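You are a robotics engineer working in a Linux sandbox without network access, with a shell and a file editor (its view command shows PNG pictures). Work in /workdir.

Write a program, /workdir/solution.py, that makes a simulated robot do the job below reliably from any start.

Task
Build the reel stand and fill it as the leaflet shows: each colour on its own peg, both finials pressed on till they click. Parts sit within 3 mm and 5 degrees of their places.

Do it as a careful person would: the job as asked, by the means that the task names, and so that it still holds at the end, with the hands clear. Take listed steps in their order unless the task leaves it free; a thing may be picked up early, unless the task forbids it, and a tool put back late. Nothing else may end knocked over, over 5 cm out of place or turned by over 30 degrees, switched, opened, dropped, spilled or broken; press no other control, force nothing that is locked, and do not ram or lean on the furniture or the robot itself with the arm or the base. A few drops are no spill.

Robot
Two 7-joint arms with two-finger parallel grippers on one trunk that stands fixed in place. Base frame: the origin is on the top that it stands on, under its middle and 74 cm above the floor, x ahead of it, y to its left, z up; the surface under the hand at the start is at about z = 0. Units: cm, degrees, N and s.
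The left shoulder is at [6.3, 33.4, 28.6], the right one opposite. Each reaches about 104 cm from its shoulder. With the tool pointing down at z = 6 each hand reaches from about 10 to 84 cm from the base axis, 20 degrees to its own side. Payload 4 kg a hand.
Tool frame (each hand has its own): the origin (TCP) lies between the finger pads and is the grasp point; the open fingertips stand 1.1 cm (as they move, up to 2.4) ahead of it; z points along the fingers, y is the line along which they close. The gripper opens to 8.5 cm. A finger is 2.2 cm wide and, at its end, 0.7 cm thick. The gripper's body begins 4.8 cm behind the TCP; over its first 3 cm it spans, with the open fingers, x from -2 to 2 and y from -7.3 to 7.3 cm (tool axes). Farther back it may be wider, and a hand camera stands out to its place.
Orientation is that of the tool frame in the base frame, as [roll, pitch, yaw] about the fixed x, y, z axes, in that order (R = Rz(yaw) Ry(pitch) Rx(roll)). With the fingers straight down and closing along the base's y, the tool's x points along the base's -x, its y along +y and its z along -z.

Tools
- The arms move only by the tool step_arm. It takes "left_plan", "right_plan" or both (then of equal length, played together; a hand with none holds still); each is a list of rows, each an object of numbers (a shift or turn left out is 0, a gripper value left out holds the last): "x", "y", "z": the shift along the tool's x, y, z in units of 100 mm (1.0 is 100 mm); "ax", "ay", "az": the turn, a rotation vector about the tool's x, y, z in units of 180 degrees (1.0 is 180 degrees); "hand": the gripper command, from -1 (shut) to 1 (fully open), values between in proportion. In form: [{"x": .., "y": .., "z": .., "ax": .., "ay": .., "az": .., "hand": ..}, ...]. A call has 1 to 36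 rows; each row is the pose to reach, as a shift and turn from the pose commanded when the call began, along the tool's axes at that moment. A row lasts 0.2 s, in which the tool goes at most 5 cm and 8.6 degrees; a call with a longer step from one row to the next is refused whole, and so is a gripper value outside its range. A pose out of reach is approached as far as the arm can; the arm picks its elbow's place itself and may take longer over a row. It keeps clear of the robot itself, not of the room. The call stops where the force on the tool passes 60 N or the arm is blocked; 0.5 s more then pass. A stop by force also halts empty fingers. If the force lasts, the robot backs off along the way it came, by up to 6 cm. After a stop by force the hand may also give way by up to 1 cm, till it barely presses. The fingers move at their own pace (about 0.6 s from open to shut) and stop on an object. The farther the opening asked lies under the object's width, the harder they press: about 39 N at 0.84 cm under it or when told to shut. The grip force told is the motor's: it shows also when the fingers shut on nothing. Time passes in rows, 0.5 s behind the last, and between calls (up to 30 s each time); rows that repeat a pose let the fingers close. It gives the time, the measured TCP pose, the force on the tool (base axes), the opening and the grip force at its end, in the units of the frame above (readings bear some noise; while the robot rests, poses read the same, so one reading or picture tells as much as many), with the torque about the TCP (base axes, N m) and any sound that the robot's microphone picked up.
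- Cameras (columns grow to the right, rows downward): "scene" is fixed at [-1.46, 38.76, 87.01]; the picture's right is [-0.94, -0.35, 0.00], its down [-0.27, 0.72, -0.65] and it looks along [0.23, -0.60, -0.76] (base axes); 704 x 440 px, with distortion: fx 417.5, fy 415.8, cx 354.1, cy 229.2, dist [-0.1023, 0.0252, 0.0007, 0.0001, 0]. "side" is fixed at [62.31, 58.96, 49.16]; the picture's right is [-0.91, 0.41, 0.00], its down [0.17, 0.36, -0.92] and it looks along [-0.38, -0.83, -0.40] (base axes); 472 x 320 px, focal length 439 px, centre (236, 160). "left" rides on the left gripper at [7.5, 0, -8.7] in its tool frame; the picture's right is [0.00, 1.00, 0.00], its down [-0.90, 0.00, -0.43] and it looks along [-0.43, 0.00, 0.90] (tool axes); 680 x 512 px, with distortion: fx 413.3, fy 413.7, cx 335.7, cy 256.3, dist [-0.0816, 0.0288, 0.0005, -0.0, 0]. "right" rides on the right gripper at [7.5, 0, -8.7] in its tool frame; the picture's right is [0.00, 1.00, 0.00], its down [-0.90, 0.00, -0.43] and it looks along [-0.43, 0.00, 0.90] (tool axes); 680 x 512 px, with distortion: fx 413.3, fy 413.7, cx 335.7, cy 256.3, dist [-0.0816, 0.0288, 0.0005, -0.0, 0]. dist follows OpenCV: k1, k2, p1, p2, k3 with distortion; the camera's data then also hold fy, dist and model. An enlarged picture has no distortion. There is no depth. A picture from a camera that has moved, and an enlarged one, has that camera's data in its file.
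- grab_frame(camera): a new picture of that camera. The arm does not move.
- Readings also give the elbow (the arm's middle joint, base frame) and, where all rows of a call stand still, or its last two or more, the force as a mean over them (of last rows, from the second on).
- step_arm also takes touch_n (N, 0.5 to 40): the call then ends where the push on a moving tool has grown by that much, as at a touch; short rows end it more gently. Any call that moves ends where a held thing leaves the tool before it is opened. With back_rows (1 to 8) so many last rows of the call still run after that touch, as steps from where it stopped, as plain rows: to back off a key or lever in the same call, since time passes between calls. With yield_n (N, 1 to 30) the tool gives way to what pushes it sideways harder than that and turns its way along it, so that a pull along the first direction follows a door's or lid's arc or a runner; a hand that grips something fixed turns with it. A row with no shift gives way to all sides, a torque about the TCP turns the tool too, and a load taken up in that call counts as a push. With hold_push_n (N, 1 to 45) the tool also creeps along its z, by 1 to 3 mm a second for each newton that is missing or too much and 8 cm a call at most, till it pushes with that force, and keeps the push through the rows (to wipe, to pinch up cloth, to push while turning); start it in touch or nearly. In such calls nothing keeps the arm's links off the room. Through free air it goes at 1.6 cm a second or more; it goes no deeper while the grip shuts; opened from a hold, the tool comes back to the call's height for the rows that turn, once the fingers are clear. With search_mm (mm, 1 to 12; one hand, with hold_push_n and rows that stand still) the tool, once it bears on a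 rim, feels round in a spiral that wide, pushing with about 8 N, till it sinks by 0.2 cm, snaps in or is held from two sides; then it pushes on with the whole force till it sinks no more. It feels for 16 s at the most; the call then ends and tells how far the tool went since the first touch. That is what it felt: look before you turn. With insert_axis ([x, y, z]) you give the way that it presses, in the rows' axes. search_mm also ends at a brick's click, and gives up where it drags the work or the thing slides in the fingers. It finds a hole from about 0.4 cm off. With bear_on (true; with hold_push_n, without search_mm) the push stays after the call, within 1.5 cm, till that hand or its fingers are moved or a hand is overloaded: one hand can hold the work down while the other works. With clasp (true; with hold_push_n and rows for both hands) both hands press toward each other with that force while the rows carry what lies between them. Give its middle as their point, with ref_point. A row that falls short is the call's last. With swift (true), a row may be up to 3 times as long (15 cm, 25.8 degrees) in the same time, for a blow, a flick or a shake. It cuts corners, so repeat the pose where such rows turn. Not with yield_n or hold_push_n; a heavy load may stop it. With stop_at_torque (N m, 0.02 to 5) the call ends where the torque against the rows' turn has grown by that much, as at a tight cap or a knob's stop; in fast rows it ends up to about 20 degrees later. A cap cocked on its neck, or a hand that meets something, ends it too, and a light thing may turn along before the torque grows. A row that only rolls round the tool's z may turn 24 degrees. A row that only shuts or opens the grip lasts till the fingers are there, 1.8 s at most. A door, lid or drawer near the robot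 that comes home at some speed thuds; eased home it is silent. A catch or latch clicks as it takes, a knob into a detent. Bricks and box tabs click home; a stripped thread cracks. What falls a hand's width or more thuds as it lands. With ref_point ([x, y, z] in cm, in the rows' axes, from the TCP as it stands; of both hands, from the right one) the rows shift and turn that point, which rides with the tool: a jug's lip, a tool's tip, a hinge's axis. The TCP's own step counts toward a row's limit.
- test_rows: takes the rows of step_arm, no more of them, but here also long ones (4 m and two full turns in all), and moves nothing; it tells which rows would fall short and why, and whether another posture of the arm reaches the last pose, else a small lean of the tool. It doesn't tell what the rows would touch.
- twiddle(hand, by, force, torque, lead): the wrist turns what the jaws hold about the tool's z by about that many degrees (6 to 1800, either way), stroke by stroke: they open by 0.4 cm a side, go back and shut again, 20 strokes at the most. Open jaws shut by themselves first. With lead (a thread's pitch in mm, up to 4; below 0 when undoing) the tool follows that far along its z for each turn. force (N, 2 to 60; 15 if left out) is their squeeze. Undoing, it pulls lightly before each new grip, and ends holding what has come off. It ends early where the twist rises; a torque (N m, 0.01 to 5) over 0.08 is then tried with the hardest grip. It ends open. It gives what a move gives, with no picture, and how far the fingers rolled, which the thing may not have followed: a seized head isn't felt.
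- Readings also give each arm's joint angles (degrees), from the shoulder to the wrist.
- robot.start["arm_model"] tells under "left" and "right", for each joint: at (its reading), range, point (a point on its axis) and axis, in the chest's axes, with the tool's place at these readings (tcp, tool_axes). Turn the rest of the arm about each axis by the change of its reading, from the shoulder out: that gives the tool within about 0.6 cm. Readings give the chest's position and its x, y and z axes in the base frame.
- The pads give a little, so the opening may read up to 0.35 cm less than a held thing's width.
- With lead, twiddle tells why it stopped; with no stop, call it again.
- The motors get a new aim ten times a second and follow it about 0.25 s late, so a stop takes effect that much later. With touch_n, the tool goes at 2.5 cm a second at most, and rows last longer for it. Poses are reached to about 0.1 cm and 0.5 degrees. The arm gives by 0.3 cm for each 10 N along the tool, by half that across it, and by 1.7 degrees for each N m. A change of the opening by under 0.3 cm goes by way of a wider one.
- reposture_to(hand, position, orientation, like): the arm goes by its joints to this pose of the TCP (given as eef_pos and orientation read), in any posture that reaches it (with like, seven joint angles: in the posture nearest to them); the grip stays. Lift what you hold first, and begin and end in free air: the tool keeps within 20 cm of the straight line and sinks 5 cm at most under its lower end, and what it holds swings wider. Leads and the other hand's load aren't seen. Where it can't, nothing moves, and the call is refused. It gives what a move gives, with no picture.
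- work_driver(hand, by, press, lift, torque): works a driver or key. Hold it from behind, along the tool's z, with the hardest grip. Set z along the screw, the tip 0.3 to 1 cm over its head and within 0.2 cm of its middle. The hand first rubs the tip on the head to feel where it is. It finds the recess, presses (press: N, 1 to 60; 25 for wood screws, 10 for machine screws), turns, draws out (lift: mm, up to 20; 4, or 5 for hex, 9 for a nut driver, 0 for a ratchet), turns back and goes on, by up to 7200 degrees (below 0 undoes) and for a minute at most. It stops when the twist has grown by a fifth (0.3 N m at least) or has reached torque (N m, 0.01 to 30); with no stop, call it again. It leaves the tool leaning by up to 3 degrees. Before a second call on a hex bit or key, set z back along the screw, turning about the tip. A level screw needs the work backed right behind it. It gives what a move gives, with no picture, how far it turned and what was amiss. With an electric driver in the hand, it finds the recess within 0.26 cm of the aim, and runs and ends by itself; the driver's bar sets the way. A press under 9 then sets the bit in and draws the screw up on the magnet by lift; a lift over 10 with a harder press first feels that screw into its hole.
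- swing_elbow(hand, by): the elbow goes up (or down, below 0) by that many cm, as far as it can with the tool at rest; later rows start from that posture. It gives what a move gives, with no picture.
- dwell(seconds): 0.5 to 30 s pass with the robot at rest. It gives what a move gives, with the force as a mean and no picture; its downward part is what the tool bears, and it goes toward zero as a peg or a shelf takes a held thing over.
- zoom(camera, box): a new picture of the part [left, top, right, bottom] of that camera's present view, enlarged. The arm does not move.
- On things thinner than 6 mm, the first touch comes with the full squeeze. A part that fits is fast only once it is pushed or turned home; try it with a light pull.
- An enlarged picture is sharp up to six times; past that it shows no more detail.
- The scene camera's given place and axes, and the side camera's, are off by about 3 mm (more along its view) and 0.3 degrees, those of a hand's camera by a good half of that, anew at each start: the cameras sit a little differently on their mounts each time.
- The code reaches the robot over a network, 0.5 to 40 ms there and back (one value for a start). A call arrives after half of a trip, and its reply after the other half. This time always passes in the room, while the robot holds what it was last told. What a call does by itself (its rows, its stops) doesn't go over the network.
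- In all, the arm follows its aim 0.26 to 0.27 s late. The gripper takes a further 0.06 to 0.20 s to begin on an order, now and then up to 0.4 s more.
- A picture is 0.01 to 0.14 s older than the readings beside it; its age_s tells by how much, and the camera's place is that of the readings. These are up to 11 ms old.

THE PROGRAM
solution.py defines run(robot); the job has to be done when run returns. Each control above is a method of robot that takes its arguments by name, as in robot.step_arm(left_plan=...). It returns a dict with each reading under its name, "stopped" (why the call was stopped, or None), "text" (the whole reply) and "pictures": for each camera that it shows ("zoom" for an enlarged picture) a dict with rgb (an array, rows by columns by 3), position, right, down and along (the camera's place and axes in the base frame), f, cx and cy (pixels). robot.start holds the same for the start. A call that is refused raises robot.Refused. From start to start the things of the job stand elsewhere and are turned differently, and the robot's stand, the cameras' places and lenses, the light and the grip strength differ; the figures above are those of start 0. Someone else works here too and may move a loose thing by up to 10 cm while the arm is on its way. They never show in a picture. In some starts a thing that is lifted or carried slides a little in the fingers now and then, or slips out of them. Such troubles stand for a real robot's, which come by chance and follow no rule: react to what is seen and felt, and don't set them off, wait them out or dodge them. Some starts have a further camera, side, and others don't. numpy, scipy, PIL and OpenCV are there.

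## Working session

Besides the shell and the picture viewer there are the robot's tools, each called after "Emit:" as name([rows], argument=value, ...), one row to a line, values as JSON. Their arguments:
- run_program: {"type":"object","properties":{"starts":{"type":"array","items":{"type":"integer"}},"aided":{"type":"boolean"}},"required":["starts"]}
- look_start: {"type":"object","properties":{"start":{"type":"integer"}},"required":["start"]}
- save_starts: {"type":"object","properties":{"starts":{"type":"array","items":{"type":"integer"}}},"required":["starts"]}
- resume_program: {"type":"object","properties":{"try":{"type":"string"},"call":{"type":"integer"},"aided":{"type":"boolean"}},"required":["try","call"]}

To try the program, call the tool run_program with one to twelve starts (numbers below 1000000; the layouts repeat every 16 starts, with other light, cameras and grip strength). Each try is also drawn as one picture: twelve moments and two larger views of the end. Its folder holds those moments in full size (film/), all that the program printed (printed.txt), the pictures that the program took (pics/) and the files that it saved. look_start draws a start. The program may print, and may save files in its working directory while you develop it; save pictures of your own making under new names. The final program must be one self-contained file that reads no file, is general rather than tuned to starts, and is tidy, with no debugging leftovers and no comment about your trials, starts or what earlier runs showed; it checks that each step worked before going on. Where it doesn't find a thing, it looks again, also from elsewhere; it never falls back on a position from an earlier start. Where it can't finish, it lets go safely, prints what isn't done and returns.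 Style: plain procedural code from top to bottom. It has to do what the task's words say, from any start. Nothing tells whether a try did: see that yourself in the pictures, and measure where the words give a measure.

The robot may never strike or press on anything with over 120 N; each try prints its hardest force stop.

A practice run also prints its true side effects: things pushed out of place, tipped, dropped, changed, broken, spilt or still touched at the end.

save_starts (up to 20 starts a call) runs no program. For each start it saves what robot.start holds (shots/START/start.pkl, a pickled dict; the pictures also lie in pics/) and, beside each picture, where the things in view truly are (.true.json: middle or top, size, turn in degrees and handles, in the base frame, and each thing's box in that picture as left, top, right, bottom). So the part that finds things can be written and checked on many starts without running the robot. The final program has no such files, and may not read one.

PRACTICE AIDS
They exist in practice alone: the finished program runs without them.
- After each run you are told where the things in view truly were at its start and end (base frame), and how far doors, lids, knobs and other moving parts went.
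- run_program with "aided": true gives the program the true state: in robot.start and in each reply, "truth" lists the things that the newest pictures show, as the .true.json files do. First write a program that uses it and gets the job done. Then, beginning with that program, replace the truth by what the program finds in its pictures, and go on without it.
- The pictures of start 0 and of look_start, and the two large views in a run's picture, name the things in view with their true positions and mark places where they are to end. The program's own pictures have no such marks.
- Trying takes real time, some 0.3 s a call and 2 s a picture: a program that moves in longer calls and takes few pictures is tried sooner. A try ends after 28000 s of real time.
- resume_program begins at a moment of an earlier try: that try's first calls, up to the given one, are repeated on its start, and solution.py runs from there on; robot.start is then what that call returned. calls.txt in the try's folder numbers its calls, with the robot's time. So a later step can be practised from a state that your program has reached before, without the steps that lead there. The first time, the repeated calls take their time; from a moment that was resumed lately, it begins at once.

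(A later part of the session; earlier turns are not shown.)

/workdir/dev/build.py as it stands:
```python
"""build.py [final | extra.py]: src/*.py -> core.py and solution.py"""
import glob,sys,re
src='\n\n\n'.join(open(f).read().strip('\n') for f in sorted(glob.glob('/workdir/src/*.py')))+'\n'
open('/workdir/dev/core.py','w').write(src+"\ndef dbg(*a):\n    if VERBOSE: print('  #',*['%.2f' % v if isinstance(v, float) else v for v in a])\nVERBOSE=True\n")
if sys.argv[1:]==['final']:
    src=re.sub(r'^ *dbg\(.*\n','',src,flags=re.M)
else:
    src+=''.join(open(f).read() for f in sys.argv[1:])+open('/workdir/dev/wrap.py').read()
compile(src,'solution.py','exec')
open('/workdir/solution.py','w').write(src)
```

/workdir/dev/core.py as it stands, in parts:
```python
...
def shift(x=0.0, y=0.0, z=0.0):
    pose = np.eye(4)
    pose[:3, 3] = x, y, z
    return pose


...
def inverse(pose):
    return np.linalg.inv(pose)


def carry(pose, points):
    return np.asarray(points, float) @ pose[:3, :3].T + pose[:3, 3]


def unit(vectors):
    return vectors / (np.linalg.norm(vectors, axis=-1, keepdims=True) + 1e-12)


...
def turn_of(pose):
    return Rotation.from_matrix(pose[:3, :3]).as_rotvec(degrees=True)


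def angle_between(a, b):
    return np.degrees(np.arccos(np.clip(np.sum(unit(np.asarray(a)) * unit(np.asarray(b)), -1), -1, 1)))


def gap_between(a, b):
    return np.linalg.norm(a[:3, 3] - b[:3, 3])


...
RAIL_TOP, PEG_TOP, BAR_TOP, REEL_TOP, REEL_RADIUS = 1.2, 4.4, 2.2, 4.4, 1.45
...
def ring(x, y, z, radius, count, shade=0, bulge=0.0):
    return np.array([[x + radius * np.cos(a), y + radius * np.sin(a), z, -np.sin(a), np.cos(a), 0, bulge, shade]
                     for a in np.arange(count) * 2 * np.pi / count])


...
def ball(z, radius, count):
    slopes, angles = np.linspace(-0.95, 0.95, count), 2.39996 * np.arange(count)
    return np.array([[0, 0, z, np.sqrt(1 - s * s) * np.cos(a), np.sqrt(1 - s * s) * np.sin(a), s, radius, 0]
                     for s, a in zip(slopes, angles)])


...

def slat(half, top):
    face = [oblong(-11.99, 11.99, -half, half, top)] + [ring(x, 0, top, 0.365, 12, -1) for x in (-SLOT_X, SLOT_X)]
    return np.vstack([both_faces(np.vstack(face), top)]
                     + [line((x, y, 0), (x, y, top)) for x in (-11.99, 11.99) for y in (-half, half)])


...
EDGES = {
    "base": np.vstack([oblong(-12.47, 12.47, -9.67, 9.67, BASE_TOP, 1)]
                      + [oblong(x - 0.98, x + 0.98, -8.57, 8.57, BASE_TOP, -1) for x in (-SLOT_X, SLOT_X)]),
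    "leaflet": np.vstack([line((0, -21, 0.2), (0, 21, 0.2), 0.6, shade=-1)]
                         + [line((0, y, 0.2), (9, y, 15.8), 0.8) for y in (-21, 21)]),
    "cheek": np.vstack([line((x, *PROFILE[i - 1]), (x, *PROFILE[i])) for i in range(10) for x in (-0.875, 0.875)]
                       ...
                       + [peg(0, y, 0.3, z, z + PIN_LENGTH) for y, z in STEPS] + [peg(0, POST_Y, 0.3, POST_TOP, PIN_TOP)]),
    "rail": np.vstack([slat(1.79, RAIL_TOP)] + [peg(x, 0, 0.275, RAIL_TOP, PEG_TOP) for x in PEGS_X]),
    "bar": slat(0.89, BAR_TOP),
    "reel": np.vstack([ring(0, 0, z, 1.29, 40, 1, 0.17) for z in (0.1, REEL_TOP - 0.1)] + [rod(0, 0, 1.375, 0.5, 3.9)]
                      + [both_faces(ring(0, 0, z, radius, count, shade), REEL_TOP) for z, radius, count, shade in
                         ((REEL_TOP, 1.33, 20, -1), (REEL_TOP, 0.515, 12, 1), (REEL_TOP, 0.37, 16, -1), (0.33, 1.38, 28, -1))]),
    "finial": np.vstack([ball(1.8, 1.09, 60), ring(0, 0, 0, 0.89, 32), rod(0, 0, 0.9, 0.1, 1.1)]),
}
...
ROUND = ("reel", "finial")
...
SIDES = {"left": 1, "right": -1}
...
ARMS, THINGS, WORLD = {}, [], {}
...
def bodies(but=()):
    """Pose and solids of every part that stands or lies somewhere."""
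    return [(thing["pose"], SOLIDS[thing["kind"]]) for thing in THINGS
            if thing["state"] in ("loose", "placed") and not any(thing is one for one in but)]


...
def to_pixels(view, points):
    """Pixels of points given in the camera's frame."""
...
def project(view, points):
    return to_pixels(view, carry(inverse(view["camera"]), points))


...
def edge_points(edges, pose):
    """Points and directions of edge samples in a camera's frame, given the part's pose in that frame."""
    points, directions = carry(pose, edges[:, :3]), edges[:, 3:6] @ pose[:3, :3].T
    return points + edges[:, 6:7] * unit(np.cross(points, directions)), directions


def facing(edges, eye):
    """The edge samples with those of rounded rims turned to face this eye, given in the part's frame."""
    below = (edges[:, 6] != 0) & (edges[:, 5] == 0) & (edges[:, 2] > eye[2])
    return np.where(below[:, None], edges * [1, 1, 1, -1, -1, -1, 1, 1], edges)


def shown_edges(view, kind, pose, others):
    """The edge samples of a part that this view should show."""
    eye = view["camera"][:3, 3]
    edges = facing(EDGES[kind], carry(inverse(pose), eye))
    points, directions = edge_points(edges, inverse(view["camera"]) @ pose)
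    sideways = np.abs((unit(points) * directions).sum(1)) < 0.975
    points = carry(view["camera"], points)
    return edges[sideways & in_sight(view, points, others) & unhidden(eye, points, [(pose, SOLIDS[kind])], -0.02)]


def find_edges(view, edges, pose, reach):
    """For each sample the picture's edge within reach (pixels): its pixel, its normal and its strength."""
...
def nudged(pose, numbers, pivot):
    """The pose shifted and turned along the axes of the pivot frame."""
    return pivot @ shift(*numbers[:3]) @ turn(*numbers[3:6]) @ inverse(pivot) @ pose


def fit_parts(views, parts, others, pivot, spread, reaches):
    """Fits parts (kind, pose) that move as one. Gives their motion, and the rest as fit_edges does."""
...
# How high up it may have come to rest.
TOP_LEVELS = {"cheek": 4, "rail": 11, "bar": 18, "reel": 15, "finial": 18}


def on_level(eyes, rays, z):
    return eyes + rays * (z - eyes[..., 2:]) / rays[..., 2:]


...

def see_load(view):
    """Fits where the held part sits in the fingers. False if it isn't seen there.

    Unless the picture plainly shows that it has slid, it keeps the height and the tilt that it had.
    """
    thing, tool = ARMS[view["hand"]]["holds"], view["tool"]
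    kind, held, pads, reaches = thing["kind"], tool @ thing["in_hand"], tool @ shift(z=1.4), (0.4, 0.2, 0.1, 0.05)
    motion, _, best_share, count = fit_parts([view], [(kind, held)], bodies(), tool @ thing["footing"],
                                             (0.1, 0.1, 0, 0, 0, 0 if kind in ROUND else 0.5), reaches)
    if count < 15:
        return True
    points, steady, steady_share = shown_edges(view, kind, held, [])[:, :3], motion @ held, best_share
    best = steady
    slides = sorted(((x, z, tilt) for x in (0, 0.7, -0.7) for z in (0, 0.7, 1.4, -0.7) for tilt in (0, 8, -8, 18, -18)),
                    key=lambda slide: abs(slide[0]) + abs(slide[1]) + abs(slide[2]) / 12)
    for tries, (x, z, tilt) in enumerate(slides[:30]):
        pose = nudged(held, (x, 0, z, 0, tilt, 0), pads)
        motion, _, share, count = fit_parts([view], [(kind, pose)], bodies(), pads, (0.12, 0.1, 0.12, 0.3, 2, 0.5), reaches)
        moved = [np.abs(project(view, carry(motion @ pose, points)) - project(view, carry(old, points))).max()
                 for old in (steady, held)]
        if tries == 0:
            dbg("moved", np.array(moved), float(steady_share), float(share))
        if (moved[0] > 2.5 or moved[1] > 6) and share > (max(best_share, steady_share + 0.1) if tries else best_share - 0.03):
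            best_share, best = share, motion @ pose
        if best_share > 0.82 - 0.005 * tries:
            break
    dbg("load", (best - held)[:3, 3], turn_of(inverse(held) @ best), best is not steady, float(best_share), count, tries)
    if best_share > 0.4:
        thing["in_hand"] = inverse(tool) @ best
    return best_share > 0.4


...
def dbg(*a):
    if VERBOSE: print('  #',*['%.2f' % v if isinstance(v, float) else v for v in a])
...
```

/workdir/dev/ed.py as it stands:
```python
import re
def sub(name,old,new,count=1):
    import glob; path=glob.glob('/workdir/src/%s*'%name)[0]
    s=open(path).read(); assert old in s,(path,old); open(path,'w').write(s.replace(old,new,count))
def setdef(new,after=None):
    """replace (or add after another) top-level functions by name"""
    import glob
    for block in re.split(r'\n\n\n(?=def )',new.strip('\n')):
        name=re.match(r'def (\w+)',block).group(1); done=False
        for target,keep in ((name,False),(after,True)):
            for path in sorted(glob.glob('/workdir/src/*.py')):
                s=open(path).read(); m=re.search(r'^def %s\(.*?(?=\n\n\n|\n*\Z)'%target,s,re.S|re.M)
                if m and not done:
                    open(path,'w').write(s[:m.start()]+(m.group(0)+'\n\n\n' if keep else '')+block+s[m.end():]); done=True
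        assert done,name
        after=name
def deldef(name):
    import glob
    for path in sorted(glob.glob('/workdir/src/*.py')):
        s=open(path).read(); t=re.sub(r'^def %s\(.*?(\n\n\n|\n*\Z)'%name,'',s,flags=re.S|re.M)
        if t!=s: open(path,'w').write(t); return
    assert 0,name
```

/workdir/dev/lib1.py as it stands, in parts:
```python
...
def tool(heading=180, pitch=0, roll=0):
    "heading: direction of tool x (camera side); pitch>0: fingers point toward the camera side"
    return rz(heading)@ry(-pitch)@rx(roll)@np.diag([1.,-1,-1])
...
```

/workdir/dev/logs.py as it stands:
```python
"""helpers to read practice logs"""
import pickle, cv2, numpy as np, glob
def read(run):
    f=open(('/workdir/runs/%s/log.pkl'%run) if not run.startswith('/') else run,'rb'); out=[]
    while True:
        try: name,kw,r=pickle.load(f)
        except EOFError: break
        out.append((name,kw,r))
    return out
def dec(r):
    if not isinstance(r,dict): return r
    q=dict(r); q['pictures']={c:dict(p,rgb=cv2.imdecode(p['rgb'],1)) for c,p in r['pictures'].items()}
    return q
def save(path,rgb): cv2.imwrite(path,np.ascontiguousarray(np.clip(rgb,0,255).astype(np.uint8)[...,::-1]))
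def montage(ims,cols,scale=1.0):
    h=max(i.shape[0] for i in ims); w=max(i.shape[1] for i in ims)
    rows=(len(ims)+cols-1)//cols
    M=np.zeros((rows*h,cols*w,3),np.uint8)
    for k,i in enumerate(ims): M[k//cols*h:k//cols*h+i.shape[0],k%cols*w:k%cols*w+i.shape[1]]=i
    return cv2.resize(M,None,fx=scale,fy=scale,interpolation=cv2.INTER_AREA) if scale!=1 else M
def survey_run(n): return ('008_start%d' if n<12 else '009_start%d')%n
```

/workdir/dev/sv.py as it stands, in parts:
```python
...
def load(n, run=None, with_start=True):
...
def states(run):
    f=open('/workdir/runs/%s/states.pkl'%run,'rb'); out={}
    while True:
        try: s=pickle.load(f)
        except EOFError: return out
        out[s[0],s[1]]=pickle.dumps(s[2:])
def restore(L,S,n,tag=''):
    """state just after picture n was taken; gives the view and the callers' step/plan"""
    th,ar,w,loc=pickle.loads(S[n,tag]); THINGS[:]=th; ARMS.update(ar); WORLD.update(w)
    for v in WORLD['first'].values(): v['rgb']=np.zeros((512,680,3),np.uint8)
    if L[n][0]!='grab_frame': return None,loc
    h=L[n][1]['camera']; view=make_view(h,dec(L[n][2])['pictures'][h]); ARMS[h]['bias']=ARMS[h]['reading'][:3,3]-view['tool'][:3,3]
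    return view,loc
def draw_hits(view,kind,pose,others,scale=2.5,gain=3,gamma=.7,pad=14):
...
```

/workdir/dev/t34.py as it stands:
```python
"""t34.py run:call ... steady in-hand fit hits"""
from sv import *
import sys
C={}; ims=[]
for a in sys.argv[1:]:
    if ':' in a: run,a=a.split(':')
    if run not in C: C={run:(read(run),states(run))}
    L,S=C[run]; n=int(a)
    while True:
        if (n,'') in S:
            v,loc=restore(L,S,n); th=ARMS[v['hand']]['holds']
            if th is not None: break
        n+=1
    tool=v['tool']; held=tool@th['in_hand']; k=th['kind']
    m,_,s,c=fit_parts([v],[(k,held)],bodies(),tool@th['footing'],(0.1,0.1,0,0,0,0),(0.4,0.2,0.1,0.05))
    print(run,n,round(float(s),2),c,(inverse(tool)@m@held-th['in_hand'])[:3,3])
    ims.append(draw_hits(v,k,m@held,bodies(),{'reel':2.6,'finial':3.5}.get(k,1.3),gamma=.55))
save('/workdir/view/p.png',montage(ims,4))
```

```bash
cd /workdir/dev && python3 st.py 014_start1 014_start2 014_start3 014_start7 | cut -c1-330
```

```text
== 014_start1
 o o o o o o o o o
108 left che r34: L0.97/0s <0.00 0.01> S-0.00/0.97/281
143 right che r1: L1.00/0s <-0.01 0.03> S-0.01/0.95/214
177 bottom rai r2: L0.98/0s <-0.05 -0.00> S-0.03/0.93/265
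212 middle rai r2: SLIP@228 thud o o o f:rai0.89
452 yellow ree r0: ?lea0.54 f:lea0.66 L0.90/0s <0.25 0.26> S0.01/0.87/146
487 green ree r0: L0.90/0s <0.26 0.27> S0.08/0.92/148
551 blue ree r5: ?ree0.65 f:ree0.40 L0.88/0s <0.05 0.05> S0.14/0.91/159
652 white ree r8: ?ree0.66 f:ree0.48 L0.69/27 L0.70/25 L0.65/29 <0.02 0.03> S0.07/0.58/163
683 grey ree r5: L0.82/0s <0.04 0.05> S0.10/0.91/159
780 top bar r0: L0.97/0s L0.98/0s <-0.42 1.61> L0.94/0s L1.00/0s L1.00/0s <1.56 3.13> <0.25 0.27> S0.49/0.92/126 o o o ?lea0.70 f:lea0.72 f:bar0.87 home0.07
902 right fin r0: <-0.17 -0.17 click> S0.08/0.82/60 o o o
== 014_start2
 o o o o o o o o o
94 left che r0: L0.98/0s <0.03 0.05> S0.01/0.92/205
132 right che r0: ?ree0.55 f:ree0.39 L0.93/0s <0.04 0.06> S0.03/0.91/205
164 bottom rai r0: ?rai0.15 f:rai0.63
173 bottom rai l2: o o o ?lea0.64 f:lea0.76 f:rai0.89
273 middle rai r24: L0.91/0s <-0.00 0.00> S-0.02/0.86/330
399 orange ree r2: L0.77/11s L0.78/8 L0.81/3 <0.17 0.18> S0.04/0.96/157
431 yellow ree r8: L0.74/16s L0.74/17 L0.72/21 <3.34 3.35> feel L0.79/6 <0.16 0.17> S0.04/0.81/164
505 teal ree r0: ?ree0.67 f:ree0.49 L0.67/29 L0.71/22 L0.84/0s <0.13 0.20> S0.11/0.78/150
582 purple ree r0: L0.72/20s L0.71/22 L0.71/23 <3.48 3.48> feel L0.80/5s <0.13 0.15> S0.11/0.88/150
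650 white ree r0: ?ree0.69 f:ree0.51 L0.54/29s L0.44/29 L0.53/29s <3.86 4.15> feel L0.56/29s <3.29 3.71> L0.50/29s L0.49/29 L0.56/29s <0.28 0.43> L0.56/29 <0.28 0.43> L0.56/29s <0.22 0.24> S-0.12/0.53/117
712 grey ree r0: L0.74/16 st0.58/525@739 L0.69/26 L0.79/6s <0.14 0.22> S0.04/0.84/146
752 brown ree r3: L0.78/9s <3.24 3.25> feel <1.08 1.10> L0.82/1 <0.90 0.92> <3.19 3.20> feel L0.81/3 <-0.01 0.11> S0.14/0.97/97
861 top bar r0: L0.97/0s L0.98/0s <-0.03 0.23> S0.02/0.94/132
893 left fin r0: <-0.17 -0.17 click> st0.29/778@923 S-0.02/0.84/58
923 right fin r4: L0.70/24s L0.79/6s L0.64/29 L0.81/21s L0.79/7 <1.09 1.09> feel L0.77/10s <0.56 0.56> L0.84/29s <-0.37 -0.37> <-0.40 -0.40> S-0.10/0.41/63 o o o ?lea0.69 f:lea0.63 f:fin0.82
1040 shift fin l0 (40,-2,16.7|-0.0,-0.0,1.0)>(49,-2|1): SLIP@1054 o o o o o o f:fin0.60
== 014_start3
 o o o o o o o o o
101 left che r0: ?ree0.59 f:ree0.43 L1.00/0s <-0.04 0.01> S0.25/0.91/201
173 bottom rai r0: L0.93/0s L0.91/0s <-0.11 0.09> S-0.00/0.88/271
244 top rai r24: L0.97/0s <0.02 0.07> S0.01/0.95/316
316 orange ree r1: L0.90/1s <0.22 0.22> S-0.03/0.92/124
354 yellow ree r0: o o o ?lea0.68 f:lea0.64 f:ree0.80
406 yellow ree l3: ?ree0.63 f:ree0.47 ?ree0.01 ?ree0.64 f:ree0.68 f:ree0.47
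421 yellow ree r0: ?ree0.67 ?ree0.69 f:ree0.43 f:ree0.36 L0.89/0s <0.29 0.30> S-0.03/0.89/136
820 top bar r1: L0.98/0s <-0.08 0.03> S0.55/0.94/99 o o o ?lea0.67 f:lea0.68 f:bar0.81 home0.06
935 right fin r6: L0.94/0s <-0.08 -0.08 click> S-0.02/0.98/57 o o o
== 014_start7
 o o o o o o o o o
251 top rai r5: L0.93/0s <-0.02 0.01> S0.01/0.91/246
348 yellow ree r1: L0.75/14s L0.75/15s L0.78/9 <-0.04 -0.03> S0.05/0.83/124
422 teal ree r5: L0.75/14s L0.75/15 <3.35 3.35> feel L0.87/0s <0.04 0.09> S0.09/0.87/161
572 white ree r0: ?ree0.67 f:ree0.50 L0.48/29 L0.62/29s L0.57/29 <3.13 3.13> feel L0.56/29s <0.22 0.24> S-0.02/0.59/129
641 brown ree r0: L0.79/7 st0.38/600@664 <0.01 0.01> S0.13/0.95/146
715 top bar r4: L0.94/0s <-0.08 -0.08> S0.05/0.98/110
745 left fin r2: L0.78/8 L0.82/1 L0.82/1s <-0.07 -0.07 click> S0.02/0.92/61
777 right fin r2: <-0.11 -0.11 click> S0.02/0.97/61 o o o
```

```bash
cd /workdir/dev && cat > mkload.py <<'E'
"""dataset of in-hand pictures: mkload.py out runs..."""
from sv import *
import sys
D=[]
for run in sys.argv[2:]:
    L,S=read(run),states(run); last=None; prev=None
    for (n,tag) in S:
        if tag: last=None; continue
        v,loc=restore(L,S,n); th=ARMS[v['hand']]['holds']
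        if th is None: last=None; continue
        if last is None: last=n; first=th['in_hand']
        v=dict(v,rgb=cv2.imencode('.png',v['rgb'])[1])
        D.append(dict(run=run,n=n,group=last,name=loc['step']['name'],kind=th['kind'],view=v,first=first,in_hand=th['in_hand'],footing=th['footing'],bodies=bodies(),key=loc['plan']['key']))
pickle.dump(D,open(sys.argv[1],'wb')); print(len(D))
E
python3 mkload.py load14.pkl 014_start1 014_start2 014_start3 014_start7 && python3 t34.py 014_start1:660 014_start2:660 014_start7:580 014_start2:440 590 014_start7:430 014_start2:760 014_start3:335
```

```text
267
014_start1 670 0.69 140 [ 0.05 -0.03 -0.04]
014_start2 673 0.44 140 [ 0.04 -0.02 -0.  ]
014_start7 591 0.48 140 [ 0.06 -0.02 -0.  ]
014_start2 452 0.64 124 [-0.01  0.03  0.01]
014_start2 600 0.67 137 [ 0.03  0.01 -0.  ]
014_start7 442 0.84 151 [ 0.    0.01 -0.  ]
014_start2 782 0.76 103 [-0.01  0.01 -0.  ]
014_start3 341 0.76 118 [-0.43  0.03 -0.09]
```

View /workdir/view/p.png

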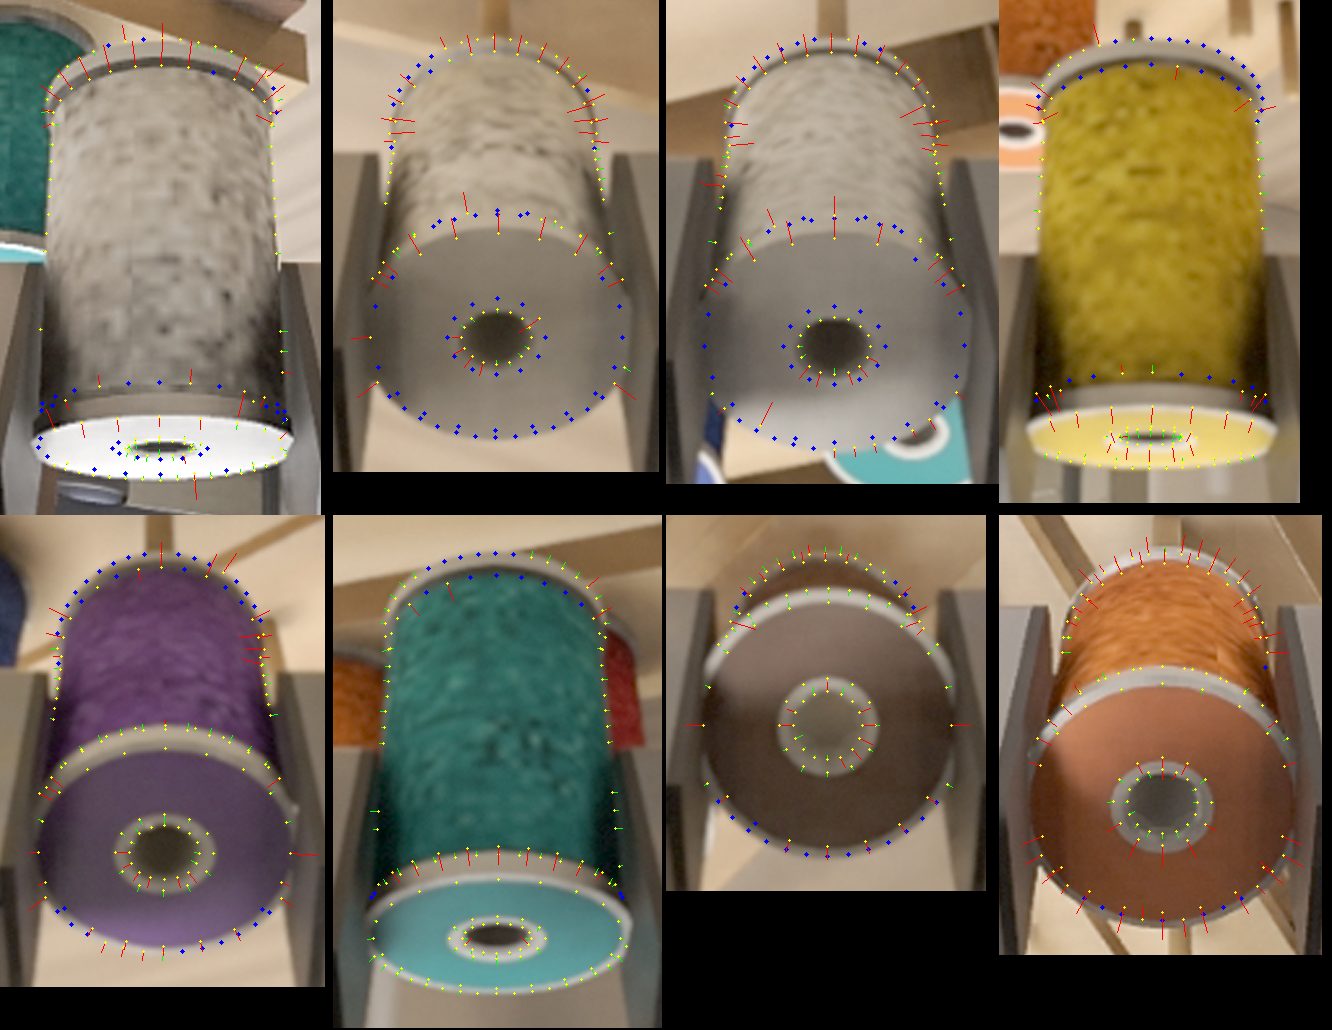

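```bash
cd /workdir/dev && cat > lt.py <<'E'
from sv import *
core.VERBOSE=False
def data(name='load14.pkl'):
    D=pickle.load(open(name,'rb'))
    for h in SIDES: ARMS[h]={'holds':None}
    return D
def use(d,in_hand=None):
    v=dict(d['view'],rgb=cv2.imdecode(d['view']['rgb'],1))
    th={'kind':d['kind'],'in_hand':d['first'] if in_hand is None else in_hand,'footing':d['footing'],'state':'held'}
    for h in SIDES: ARMS[h]['holds']=th if h==v['hand'] else None
    core.bodies=lambda but=(): d['bodies']
    return v,th
E
cat > t35.py <<'E'
# edge bias by sample class in hand
from lt import *
D=data()
EDGES['reel'][:80,7]=0
import collections
for kind in ('bar','rail','reel','finial','cheek'):
    R=collections.defaultdict(list); sh=[]
    for d in D:
        if d['kind']!=kind or d['n']-d['group']>6: continue
        v,th=use(d); tool=v['tool']; held=tool@th['in_hand']
        m,_,s,c=fit_parts([v],[(kind,held)],d['bodies'],tool@th['footing'],(0.1,0.1,0,0,0,0 if kind in ROUND else .5),(0.2,0.1,0.05))
        sh.append((round(float(s),2),d['run'][9:],d['n'],(inverse(tool)@m@held-th['in_hand'])[:3,3]))
        e=shown_edges(v,kind,m@held,d['bodies']); P=inverse(v['camera'])@m@held; pt=edge_points(e,P)[0]; px=to_pixels(v,pt); a,nn,st=find_edges(v,e,P,3)
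        off=((a-px)*nn).sum(1)*pt[:,2]/413
        for ee,o,s_ in zip(e,off,st):
            if kind in ROUND: key=(round(np.hypot(*ee[:2]),2),round(ee[2],2) if np.hypot(*ee[:2])>0 else '-',abs(ee[6]))
            elif kind!='cheek': key=('hole' if ee[7] else 'rod' if ee[6] else 'long' if abs(ee[3])==1 and abs(ee[1])>.5 else 'end' if abs(ee[0])>11.9 else 'ring',round(ee[2],1) if not ee[6] and abs(ee[5])<1 else '-')
            else: key=('rod' if ee[6] else 'side' if abs(ee[0])>.85 else 'other',)
            R[key].append(o if s_>.6 else np.nan)
    print(kind,len(sh),np.percentile([s[0] for s in sh],[0,10,50,90]),'shift rms',np.sqrt(np.median([s[3]**2 for s in sh],0)),np.percentile([np.abs(s[3]) for s in sh],90,axis=0))
    print('  low',[s[:3] for s in sorted(sh,key=lambda s:s[0])[:10]])
    for k in R:
        r=np.array(R[k]); 
        if len(r)>30: print('  ',k,len(r),'found %.2f'%np.isfinite(r).mean(),'q',np.nanpercentile(r,[15,50,85]).round(3).tolist())
E
python3 t35.py 2>&1 | sed 's/np.float64//g'
```

```text
bar 8 [0.82 0.89 0.95 0.97] shift rms [0.03 0.03 0.  ] [0.08 0.05 0.01]
  low [(0.82, '1', 799), (0.92, '1', 803), (0.95, '2', 880), (0.95, '3', 839), (0.95, '3', 843), (0.96, '7', 732), (0.96, '7', 736), (1.0, '2', 884)]
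   ('ring', (2.2)) 326 found 0.98 q [-0.022, -0.009, 0.007]
   ('end', (2.2)) 70 found 0.99 q [-0.053, -0.001, 0.004]
   ('hole', (2.2)) 116 found 0.91 q [-0.06, -0.032, -0.003]
   ('end', (0.0)) 42 found 0.98 q [-0.007, 0.01, 0.056]
rail 24 [0.62 0.78 0.93 0.96] shift rms [0.02 0.01 0.  ] [0.06 0.02 0.01]
  low [(0.62, '3', 268), (0.65, '3', 264), (0.77, '2', 348), (0.79, '2', 316), (0.81, '2', 352), (0.82, '2', 312), (0.84, '7', 208), (0.85, '3', 195), (0.85, '7', 204), (0.9, '3', 199)]
   ('ring', (1.2)) 2005 found 0.93 q [-0.015, 0.001, 0.018]
   ('hole', (1.2)) 353 found 0.86 q [-0.046, -0.011, 0.013]
   ('rod', '-') 1530 found 0.87 q [-0.007, 0.002, 0.012]
   ('ring', (4.4)) 501 found 0.85 q [-0.019, 0.012, 0.035]
   ('end', (1.2)) 104 found 0.75 q [-0.02, -0.003, 0.001]
   ('ring', (0.0)) 179 found 0.96 q [-0.003, 0.004, 0.01]
reel 96 [0.41 0.74 0.9  0.99] shift rms [0.03 0.02 0.  ] [0.05 0.04 0.02]
  low [(0.41, '3', 341), (0.43, '3', 345), (0.57, '7', 591), (0.57, '7', 595), (0.64, '2', 673), (0.67, '2', 677), (0.68, '3', 691), (0.7, '1', 674), (0.7, '3', 687), (0.72, '1', 670)]
   ((1.29), (0.1), (0.17)) 2136 found 0.98 q [-0.023, 0.001, 0.052]
   ((1.29), (4.3), (0.17)) 2884 found 0.98 q [-0.024, -0.006, 0.031]
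   ((1.33), (4.4), (0.0)) 1832 found 0.89 q [-0.047, -0.017, 0.002]
   ((0.52), (4.4), (0.0)) 1152 found 0.91 q [-0.024, -0.003, 0.015]
   ((0.37), (4.4), (0.0)) 1536 found 0.98 q [-0.033, -0.007, 0.023]
   ((1.38), (0.33), (0.0)) 1376 found 0.87 q [-0.096, -0.019, 0.02]
   ((0.0), '-', (1.375)) 954 found 0.99 q [-0.027, -0.0, 0.026]
   ((1.38), (4.07), (0.0)) 921 found 0.89 q [-0.014, 0.015, 0.061]
finial 16 [0.61 0.68 0.94 0.99] shift rms [0.05 0.03 0.01] [0.08 0.05 0.05]
  low [(0.61, '2', 952), (0.66, '2', 948), (0.7, '3', 962), (0.72, '3', 958), (0.78, '7', 764), (0.82, '7', 768), (0.93, '1', 893), (0.93, '2', 914), (0.94, '7', 801), (0.95, '2', 910)]
   ((0.0), '-', (1.09)) 583 found 0.93 q [-0.028, 0.0, 0.037]
   ((0.89), (0.0), (0.0)) 268 found 0.95 q [-0.017, -0.003, 0.007]
   ((0.0), '-', (0.9)) 93 found 0.95 q [-0.018, 0.001, 0.016]
cheek 16 [0.5  0.92 0.97 0.99] shift rms [0.04 0.01 0.  ] [0.07 0.04 0.02]
  low [(0.5, '1', 132), (0.91, '2', 149), (0.93, '2', 153), (0.95, '3', 158), (0.96, '7', 171), (0.97, '1', 128), (0.97, '2', 117), (0.97, '3', 162), (0.97, '7', 167), (0.98, '2', 121)]
   ('side',) 1294 found 0.92 q [-0.019, -0.001, 0.017]
   ('other',) 722 found 0.91 q [-0.021, 0.005, 0.031]
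   ('rod',) 432 found 0.97 q [-0.013, -0.0, 0.009]
```

```bash
cd /workdir/dev && cat > t36.py <<'E'
from lt import *
D=data(); ims=[]
for d in D:
    if d['kind']!='finial' or d['n']!=d['group']: continue
    v,th=use(d); tool=v['tool']; held=tool@th['in_hand']
    print(d['run'],d['n'],d['key'],v['opening'],th['in_hand'][:3,3])
    ims.append(draw_hits(v,'finial',held,d['bodies'],3,gamma=.6,gain=1,pad=18))
save('/workdir/view/p.png',montage(ims,4))
E
python3 t36.py
```

```text
014_start1 889 ('right', 2) 2.17 [ 0.4  -0.03  3.24]
014_start1 928 ('right', 0) 2.16 [-0.04 -0.03  3.03]
014_start2 910 ('right', 0) 2.15 [0.03 0.02 2.98]
014_start2 948 ('right', 4) 2.13 [ 0.8  -0.02  3.17]
014_start3 922 ('right', 1) 2.17 [-0.41 -0.03  3.26]
014_start3 958 ('right', 6) 2.15 [ 1.23 -0.04  3.01]
014_start7 764 ('right', 2) 2.18 [0.4  0.02 3.16]
014_start7 797 ('right', 2) 2.16 [ 0.37 -0.03  3.14]
```

View /workdir/view/p.png

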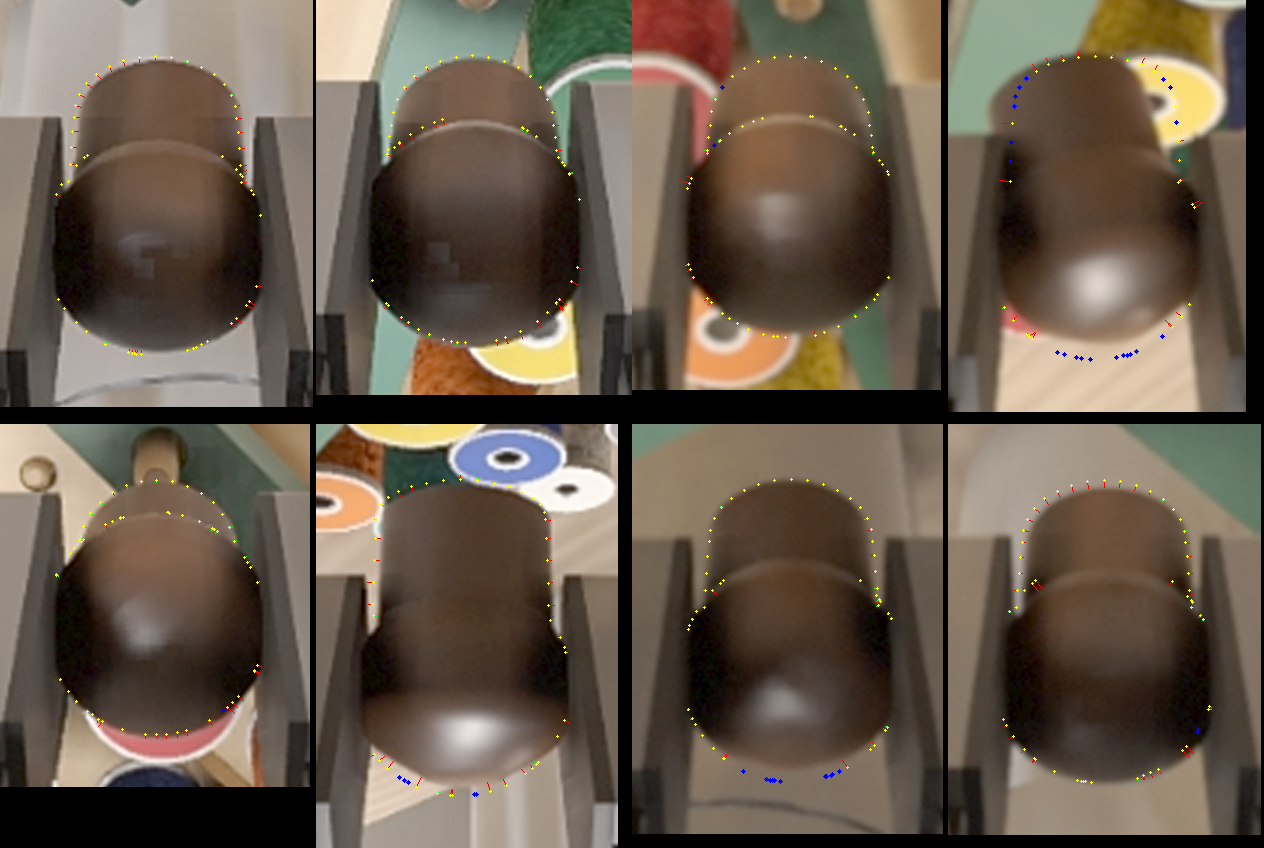

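```bash
cd /workdir/dev && cat > t37.py <<'E'
# support function of the finial head by normal elevation, from take looks and in-hand pictures
from lt import *
import matplotlib; matplotlib.use('Agg'); import matplotlib.pyplot as plt
E
python3 -c "import matplotlib" 2>&1; cat > t37.py <<'E'
from lt import *
D=data(); out=[]
full=EDGES['finial'].copy(); neck=full[60:]; head=ball(1.8,1.09,400)
for d in D:
    if d['kind']!='finial' or d['n']-d['group']>6 or d['group']==948: continue
    v,th=use(d); tool=v['tool']; held=tool@th['in_hand']
    EDGES['finial']=neck
    m,_,s,c=fit_parts([v],[('finial',held)],[],tool@th['footing'],(0.1,0.1,0,0,0,0),(0.2,0.1,0.05)); pose=m@held
    EDGES['finial']=head
    e=shown_edges(v,'finial',pose,[]); P=inverse(v['camera'])@pose; pt=edge_points(e,P)[0]; px=to_pixels(v,pt); a,nn,st=find_edges(v,e,P,7)
    c=project(v,carry(pose,[0,0,1.8])); off=(np.linalg.norm(a-c,axis=1)-np.linalg.norm(px-c,axis=1))*pt[:,2]/413
    el=np.degrees(np.arcsin((carry(inverse(P),pt)[:,2]-1.8)/1.09))
    bins=range(-50,80,10)
    print(d['run'][9:],d['n'],d['key'][1],(inverse(tool)@pose-th['in_hand'])[:2,3],' '.join('%5.2f'%np.median(off[k]) if (k:=(abs(el-b)<5)&(st>.6)).any() else '     ' for b in bins))
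print(list(bins))
E
python3 t37.py
```

```text
Traceback (most recent call last):
  File "<string>", line 1, in <module>
    import matplotlib
ModuleNotFoundError: No module named 'matplotlib'
1 889 2 [-0.05  0.05]       -0.02 -0.01 -0.00  0.01              0.03  0.01 -0.03 -0.06            
1 893 2 [-0.05  0.05]       -0.02 -0.01 -0.00  0.01              0.03  0.01 -0.03 -0.07            
1 928 0 [-0.03  0.03]       -0.03 -0.02  0.00  0.01        0.02  0.05  0.05  0.03                  
1 932 0 [-0.03  0.03]       -0.02 -0.01  0.00  0.01        0.03  0.05  0.04  0.02                  
2 910 0 [ 0.01 -0.01]       -0.01 -0.00 -0.00 -0.00        0.02  0.02  0.00 -0.02                  
2 914 0 [ 0.01 -0.02]       -0.01 -0.00 -0.01  0.01        0.02  0.02 -0.01 -0.04                  
3 922 1 [-0.02  0.03]                    0.01  0.01        0.02  0.02                              
3 926 1 [-0.02  0.03]                    0.01  0.01        0.02  0.02                              
3 958 6 [-0.07  0.05]        0.05 -0.00  0.00                    0.02 -0.01 -0.06 -0.09 -0.10 -0.13
3 962 6 [-0.07  0.05]        0.07 -0.01  0.01                    0.03 -0.01 -0.06 -0.10 -0.11 -0.13
7 764 2 [-0.   -0.02]        0.01  0.02 -0.01 -0.03             -0.01 -0.03 -0.08 -0.13            
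7 768 2 [-0.01 -0.02]        0.01  0.02 -0.00 -0.03             -0.01 -0.03 -0.07 -0.14            
7 797 2 [-0.08  0.04]       -0.02  0.02 -0.01                    0.04  0.04  0.00 -0.04            
7 801 2 [-0.09  0.03]       -0.02  0.00 -0.00                    0.04  0.03 -0.00 -0.03            
[-50, -40, -30, -20, -10, 0, 10, 20, 30, 40, 50, 60, 70]
```

```bash
cd /workdir/dev && python3 - <<'E'
from ed import *
setdef('''def facing(edges, eye):
    """The edge samples for this eye, given in the part's frame: rounded outlines face it, and are flatter on top."""
    below = (edges[:, 6] != 0) & (edges[:, 5] == 0) & (edges[:, 2] > eye[2])
    edges = np.where(below[:, None], edges * [1, 1, 1, -1, -1, -1, 1, 1], edges)
    edges[:, 6] *= 1 - 0.28 * np.maximum(unit(np.cross(edges[:, :3] - eye, edges[:, 3:6]))[:, 2] - 0.5, 0)
    return edges''')
sub('15','ball(1.8, 1.09, 60)','ball(1.8, 1.1, 60)')
sub('15','(REEL_TOP, 1.33, 20, -1)','(REEL_TOP, 1.34, 20, -1)')
sub('15','def slat(half, top):','def slat(half, top, bore):')
sub('15','ring(x, 0, top, 0.365, 12, -1)','ring(x, 0, top, bore, 12, -1)')
sub('15','slat(1.79, RAIL_TOP)','slat(1.79, RAIL_TOP, 0.375)')
sub('15','slat(0.89, BAR_TOP)','slat(0.897, BAR_TOP, 0.39)')
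sub('30','''    points = carry(view["camera"], points)
    return edges[sideways''','''    points = carry(view["camera"], points)
    if gap_between(view["tool"], pose) < 6:  # In the hand's shadow a light rim may be darker than what is behind it.
        edges[edges[:, 6] != 0, 7] = 0
    return edges[sideways''')
setdef('''def see_load(view):
    """Fits where the held part sits in the fingers. False if it isn't seen there.

    Unless the picture plainly shows that it has slid, it keeps the height and the tilt that it had.
    """
    thing, tool = ARMS[view["hand"]]["holds"], view["tool"]
    kind, held, pads = thing["kind"], tool @ thing["in_hand"], tool @ shift(z=1.4)
    motion, _, share, count = fit_parts([view], [(kind, held)], bodies(), tool @ thing["footing"],
                                        (0.03, 0.03, 0, 0, 0, 0 if kind in ROUND else 0.5), (0.12, 0.08, 0.05))
    if count < 15:
        return True
    fits = [(share - max(gap_between(motion @ held, held) - 0.06, 0), share, motion @ held)]
    for x, z, roll, tilt in SLIDES:
        if max(merit for merit, _, _ in fits) > 0.9:
            break
        if kind == "finial" or not roll:
            pose = nudged(held, (x, 0, z, roll, tilt, 0), pads)
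            motion, _, share, _ = fit_parts([view], [(kind, pose)], bodies(), pads,
                                            (0.12, 0.05, 0.12, 3 if kind == "finial" else 0.2, 2, 0.3), (0.3, 0.2, 0.1, 0.05))
            slide = inverse(pads) @ motion @ pose @ inverse(held) @ pads
            size = np.linalg.norm(np.r_[slide[:3, 3], turn_of(slide) / (25, 10, 10)])
            fits.append((share - 0.04 - 0.07 * size, share, motion @ pose))
    _, share, pose = max(fits, key=lambda fit: fit[0])
    dbg("load", (pose - held)[:3, 3], turn_of(inverse(held) @ pose), pose is not fits[0][2], float(share), count, len(fits) - 1)
    if share > 0.45:
        thing["in_hand"] = inverse(tool) @ pose
    return share > 0.45''')
sub('40','''TOP_LEVELS = {"cheek": 4, "rail": 11, "bar": 18, "reel": 15, "finial": 18}
''','''TOP_LEVELS = {"cheek": 4, "rail": 11, "bar": 18, "reel": 15, "finial": 18}
# The ways in which a part may slide in the fingers, the smallest first: along the tool's x and z, and about its x and y.
SLIDES = sorted(((x, z, roll, tilt) for x, z in [(0, 0)] + [(side * x, side * z) for side in (1, -1) for x, z in
                                                           ((0, 0.45), (0.3, 0), (0.3, 0.55), (0.65, 0))]
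                 for roll in (0, 11, -11) for tilt in (0, 6, -6)), key=lambda slide: np.linalg.norm(np.divide(slide, (1, 1, 25, 10))))
''')
E
python3 build.py; cat > t38.py <<'E'
"""see_load with simulated slides: t38.py kinds reps"""
from lt import *
import sys
D=data(); rng=np.random.default_rng(0)
REAL={('1',128),('3',195),('3',264),('3',341),('2',948),('1',799)}
KEY={'cheek':[[0,-8.5,0],[0,8.5,0]],'rail':[[-10.5,0,0],[10.5,0,0]],'bar':[[-10.5,0,0],[10.5,0,0]],'reel':[[0,0,0]],'finial':[[0,0,0]]}
for kind in sys.argv[1].split(','):
    E0=[];E1=[];t=time.time()
    for i,d in enumerate([d for d in D if d['kind']==kind and d['n']-d['group']<=6]):
        if (d['run'][9:],d['group']) in REAL:
            v,th=use(d); core.VERBOSE=True; print(d['run'][9:],d['n'],end=''); see_load(v); core.VERBOSE=False; continue
        for rep in range(1+int(sys.argv[2])):
            if rep and kind=='reel' and i%2: continue
            a=rng.uniform(0,6.3); r=rng.uniform(.1,.8); s=np.array([r*np.cos(a),0,r*np.sin(a),rng.uniform(-13,13)*(kind=='finial'),rng.uniform(-7,7)*rng.integers(2),0])*(rep>0)
            v,th=use(d,nudged(d['first'],s,shift(z=1.4))); ok=see_load(v)
            if rep==0: ref=th['in_hand']; e=inverse(d['first'])@ref
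            else: e=inverse(ref)@th['in_hand']
            dd=carry(e,KEY[kind])-KEY[kind]; err=(np.linalg.norm(dd[:,:2],axis=1).max(),np.abs(dd[:,2]).max(),angle_between(e[:3,2],[0,0,1]))
            (E1 if rep else E0).append(err)
            if err[0]>.17 or err[1]>(.35 if rep else .03) or err[2]>3 or not ok: print('  bad',d['run'][9:],d['n'],d['name'],d['key'][1],s,np.array(err),ok)
    print(kind,len(E0),'still',np.percentile(E0,[50,100],axis=0).tolist().__repr__() and np.percentile(E0,[50,100],axis=0).ravel(),len(E1),'slid',np.percentile(E1,[50,90],axis=0).ravel(),'%.2f s'%((time.time()-t)/(len(E0)+len(E1))))
E
export OMP_NUM_THREADS=1 OPENBLAS_NUM_THREADS=1; (python3 t38.py reel 2 > /tmp/a 2>&1 &  python3 t38.py cheek,rail,bar,finial 3 > /tmp/b 2>&1; wait; cat /tmp/a /tmp/b)
```

```text
  bad 1 387 red reel 10 [ 0.45  0.   -0.27  0.    0.61  0.  ] [0.46 0.06 6.06] True
  bad 1 387 red reel 10 [ 0.62  0.   -0.26 -0.    5.    0.  ] [0.46 0.06 6.05] True
  bad 1 474 yellow reel 0 [-0.23  0.    0.46 -0.   -1.52  0.  ] [0.27 0.03 2.93] True
  bad 1 572 blue reel 5 [ 0.  0. -0. -0.  0.  0.] [0.13 0.15 0.29] True
  bad 1 572 blue reel 5 [ 0.2   0.   -0.39 -0.    0.    0.  ] [0.28 0.13 0.29] True
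  bad 1 576 blue reel 5 [-0.  0.  0. -0.  0.  0.] [0.13 0.07 1.19] True
  bad 1 639 pink reel 0 [-0.63  0.   -0.23  0.   -2.96  0.  ] [0.25 0.04 3.16] True
  bad 1 670 white reel 8 [-0.16  0.   -0.24  0.    6.21  0.  ] [0.46 0.32 9.61] True
  bad 1 700 grey reel 5 [ 0.48  0.   -0.54  0.   -0.    0.  ] [0.21 0.01 1.26] True
  bad 1 700 grey reel 5 [ 0.32  0.   -0.   -0.    0.    0.  ] [0.21 0.02 1.25] True
  bad 1 704 grey reel 5 [-0.  0. -0.  0.  0.  0.] [0.2  0.01 1.14] True
  bad 2 418 orange reel 2 [ 0.  0.  0. -0.  0.  0.] [0.12 0.13 0.4 ] True
  bad 2 418 orange reel 2 [-0.67  0.    0.07  0.    0.    0.  ] [0.2  0.06 1.56] True
  bad 2 422 orange reel 2 [ 0.  0.  0. -0. -0.  0.] [0.12 0.13 0.36] True
  bad 2 452 yellow reel 8 [-0.29  0.    0.59 -0.   -1.93  0.  ] [0.42 0.07 0.43] True
  bad 2 456 yellow reel 8 [-0.  0. -0. -0. -0.  0.] [0.42 0.07 0.47] True
  bad 2 637 pink reel 5 [-0.33  0.   -0.17  0.    0.    0.  ] [0.32 0.07 1.73] True
  bad 2 637 pink reel 5 [ 0.3   0.    0.42  0.   -0.    0.  ] [0.33 0.08 1.72] True
  bad 2 673 white reel 0 [ 0.  0. -0. -0. -0.  0.] [0.04 0.08 1.52] True
  bad 2 782 brown reel 3 [ 0.29  0.   -0.01  0.   -4.58  0.  ] [0.54 0.05 7.07] True
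  bad 3 303 red reel 5 [-0.  0. -0.  0.  0.  0.] [0.27 0.03 0.97] True
  bad 3 307 red reel 5 [-0.  0.  0. -0. -0.  0.] [0.03 0.07 0.13] True
3 341  # load [-0.09 -0.23  0.39] [-0.04 -0.46  0.01] True 0.98 114 5
3 345  # load [-0.09 -0.24  0.39] [-0.11 -0.38  0.03] True 0.99 114 3
  bad 3 457 yellow reel 0 [-0.69  0.   -0.3  -0.   -4.69  0.  ] [0.27 0.04 2.91] True
  bad 3 488 green reel 1 [-0.25  0.    0.18 -0.   -1.95  0.  ] [0.22 0.23 1.95] True
  bad 3 620 purple reel 5 [ 0.12  0.   -0.67 -0.   -4.87  0.  ] [0.19 0.15 0.38] True
  bad 3 650 pink reel 0 [0.18 0.   0.24 0.   0.95 0.  ] [0.28 0.05 3.07] True
  bad 3 650 pink reel 0 [ 0.34  0.   -0.24 -0.   -2.71  0.  ] [0.26 0.01 3.13] True
  bad 7 302 red reel 2 [-0.  0.  0. -0. -0.  0.] [0.26 0.21 0.77] True
  bad 7 335 orange reel 5 [-0.  0.  0. -0. -0.  0.] [0.26 0.05 1.56] True
  bad 7 339 orange reel 5 [ 0.  0. -0. -0. -0.  0.] [0.31 0.08 1.4 ] True
  bad 7 375 yellow reel 1 [-0.74  0.    0.19 -0.   -6.07  0.  ] [0.74 0.24 8.13] True
  bad 7 409 green reel 5 [-0.21  0.   -0.01 -0.   -0.65  0.  ] [0.19 0.01 1.75] True
  bad 7 591 white reel 0 [ 0.18  0.    0.3  -0.    0.    0.  ] [0.22 0.   3.72] True
  bad 7 591 white reel 0 [ 0.02  0.    0.29 -0.    6.17  0.  ] [0.17 0.02 2.41] True
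reel 94 still [0.04 0.   0.   0.42 0.21 1.56] 94 slid [0.06 0.07 0.46 0.28 0.15 2.93] 0.35 s
1 128  # load [0.02 0.01 0.  ] [-0.   -0.    0.09] False 0.97 284 0
1 132  # load [-0.02  0.04 -0.64] [0.14 0.35 0.06] True 0.97 286 27
  bad 2 121 left cheek 0 [-0.12  0.    0.13  0.    5.98  0.  ] [0.24 0.62 3.1 ] True
  bad 2 153 right cheek 0 [ 0.2   0.   -0.05  0.    5.46  0.  ] [0.13 0.46 2.19] True
  bad 2 153 right cheek 0 [-0.05  0.    0.47 -0.    6.03  0.  ] [0.06 0.49 2.07] True
  bad 3 128 left cheek 0 [-0.58  0.    0.35  0.    6.43  0.  ] [0.19 0.46 2.36] True
cheek 14 still [0.07 0.   0.   0.1  0.   0.  ] 42 slid [0.06 0.1  0.32 0.13 0.34 1.83] 0.25 s
  bad 2 312 middle rail 24 [ 0.  0. -0. -0. -0.  0.] [0.02 0.07 0.2 ] True
  bad 2 316 middle rail 24 [ 0.  0. -0.  0.  0.  0.] [0.02 0.08 0.11] True
3 195  # load [-0.02  0.05 -0.21] [ 0.06 -2.43  0.04] True 0.94 161 27
3 199  # load [-0.01 -0.02  0.  ] [-0.   -0.    0.03] False 0.91 161 0
3 264  # load [ 0.01 -0.02 -0.26] [-0.14 -0.17  1.93] True 0.97 267 1
3 268  # load [ 0.01 -0.03 -0.26] [-0.15 -0.16  1.93] True 0.97 266 1
rail 20 still [0.02 0.   0.   0.08 0.08 0.2 ] 60 slid [0.01 0.04 0.11 0.04 0.11 0.23] 0.50 s
1 799  # load [ 0.03 -0.04 -0.37] [ 0.01 -3.68  0.1 ] True 1.00 56 1
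1 803  # load [-0.26 -0.04  0.35] [-0.    1.78 -0.07] True 1.00 56 3
  bad 2 880 top bar 0 [0.02 0.   0.2  0.   2.36 0.  ] [0.1  0.82 2.36] True
  bad 2 880 top bar 0 [-0.13  0.   -0.33  0.    0.    0.  ] [0.05 0.39 0.96] True
  bad 2 884 top bar 0 [ 0.01  0.   -0.18 -0.    4.29  0.  ] [0.24 1.2  3.7 ] True
  bad 2 884 top bar 0 [ 0.38  0.   -0.36  0.   -0.    0.  ] [0.04 0.35 0.83] True
  bad 3 839 top bar 1 [ 0.32  0.    0.62  0.   -5.94  0.  ] [0.1  0.4  1.42] True
  bad 3 839 top bar 1 [ 0.3   0.    0.02 -0.    6.59  0.  ] [0.07 0.71 2.24] True
  bad 3 839 top bar 1 [ 0.09  0.   -0.42 -0.   -0.    0.  ] [0.12 0.43 0.  ] True
  bad 3 843 top bar 1 [ 0.56  0.    0.1  -0.    1.07  0.  ] [0.07 0.6  1.24] True
bar 6 still [0.05 0.   0.   0.06 0.   0.  ] 18 slid [0.04 0.32 0.68 0.1  0.74 2.28] 0.15 s
  bad 1 932 right finial 0 [ 0.02  0.    0.29 -3.23  6.17  0.  ] [0.06 0.04 4.85] True
2 948  # load [ 0.25  0.15 -0.01] [ 9.72  3.82 -3.8 ] True 1.00 43 13
2 952  # load [ 0.24  0.1  -0.02] [ 9.24  1.78 -4.11] True 0.98 40 1
  bad 3 958 right finial 6 [ 0.23  0.   -0.65  6.87 -0.    0.  ] [0.1  0.01 3.59] True
  bad 3 962 right finial 6 [ 0.28  0.   -0.23  8.89  0.07  0.  ] [0.12 0.02 3.63] True
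  bad 7 764 left finial 2 [-0.2   0.    0.75  3.76  5.73  0.  ] [0.12 0.21 4.42] True
  bad 7 801 right finial 2 [-0.  0.  0. -0. -0.  0.] [0.04 0.1  0.61] True
  bad 7 801 right finial 2 [-0.61  0.   -0.09  0.81  4.48  0.  ] [0.   0.05 3.13] True
finial 14 still [0.05 0.   0.   0.12 0.1  0.61] 42 slid [0.06 0.08 1.15 0.12 0.13 3.08] 0.31 s
```

```bash
cd /workdir/dev && python3 t34.py 014_start1:799 014_start2:880 014_start3:839 014_start7:732
```

```text
014_start1 799 0.96 54 [-0.15  0.02  0.  ]
014_start2 880 0.98 59 [ 0.05 -0.02  0.  ]
014_start3 839 1.0 46 [-0.03  0.04 -0.01]
014_start7 732 0.96 128 [ 0.03 -0.03 -0.01]
```

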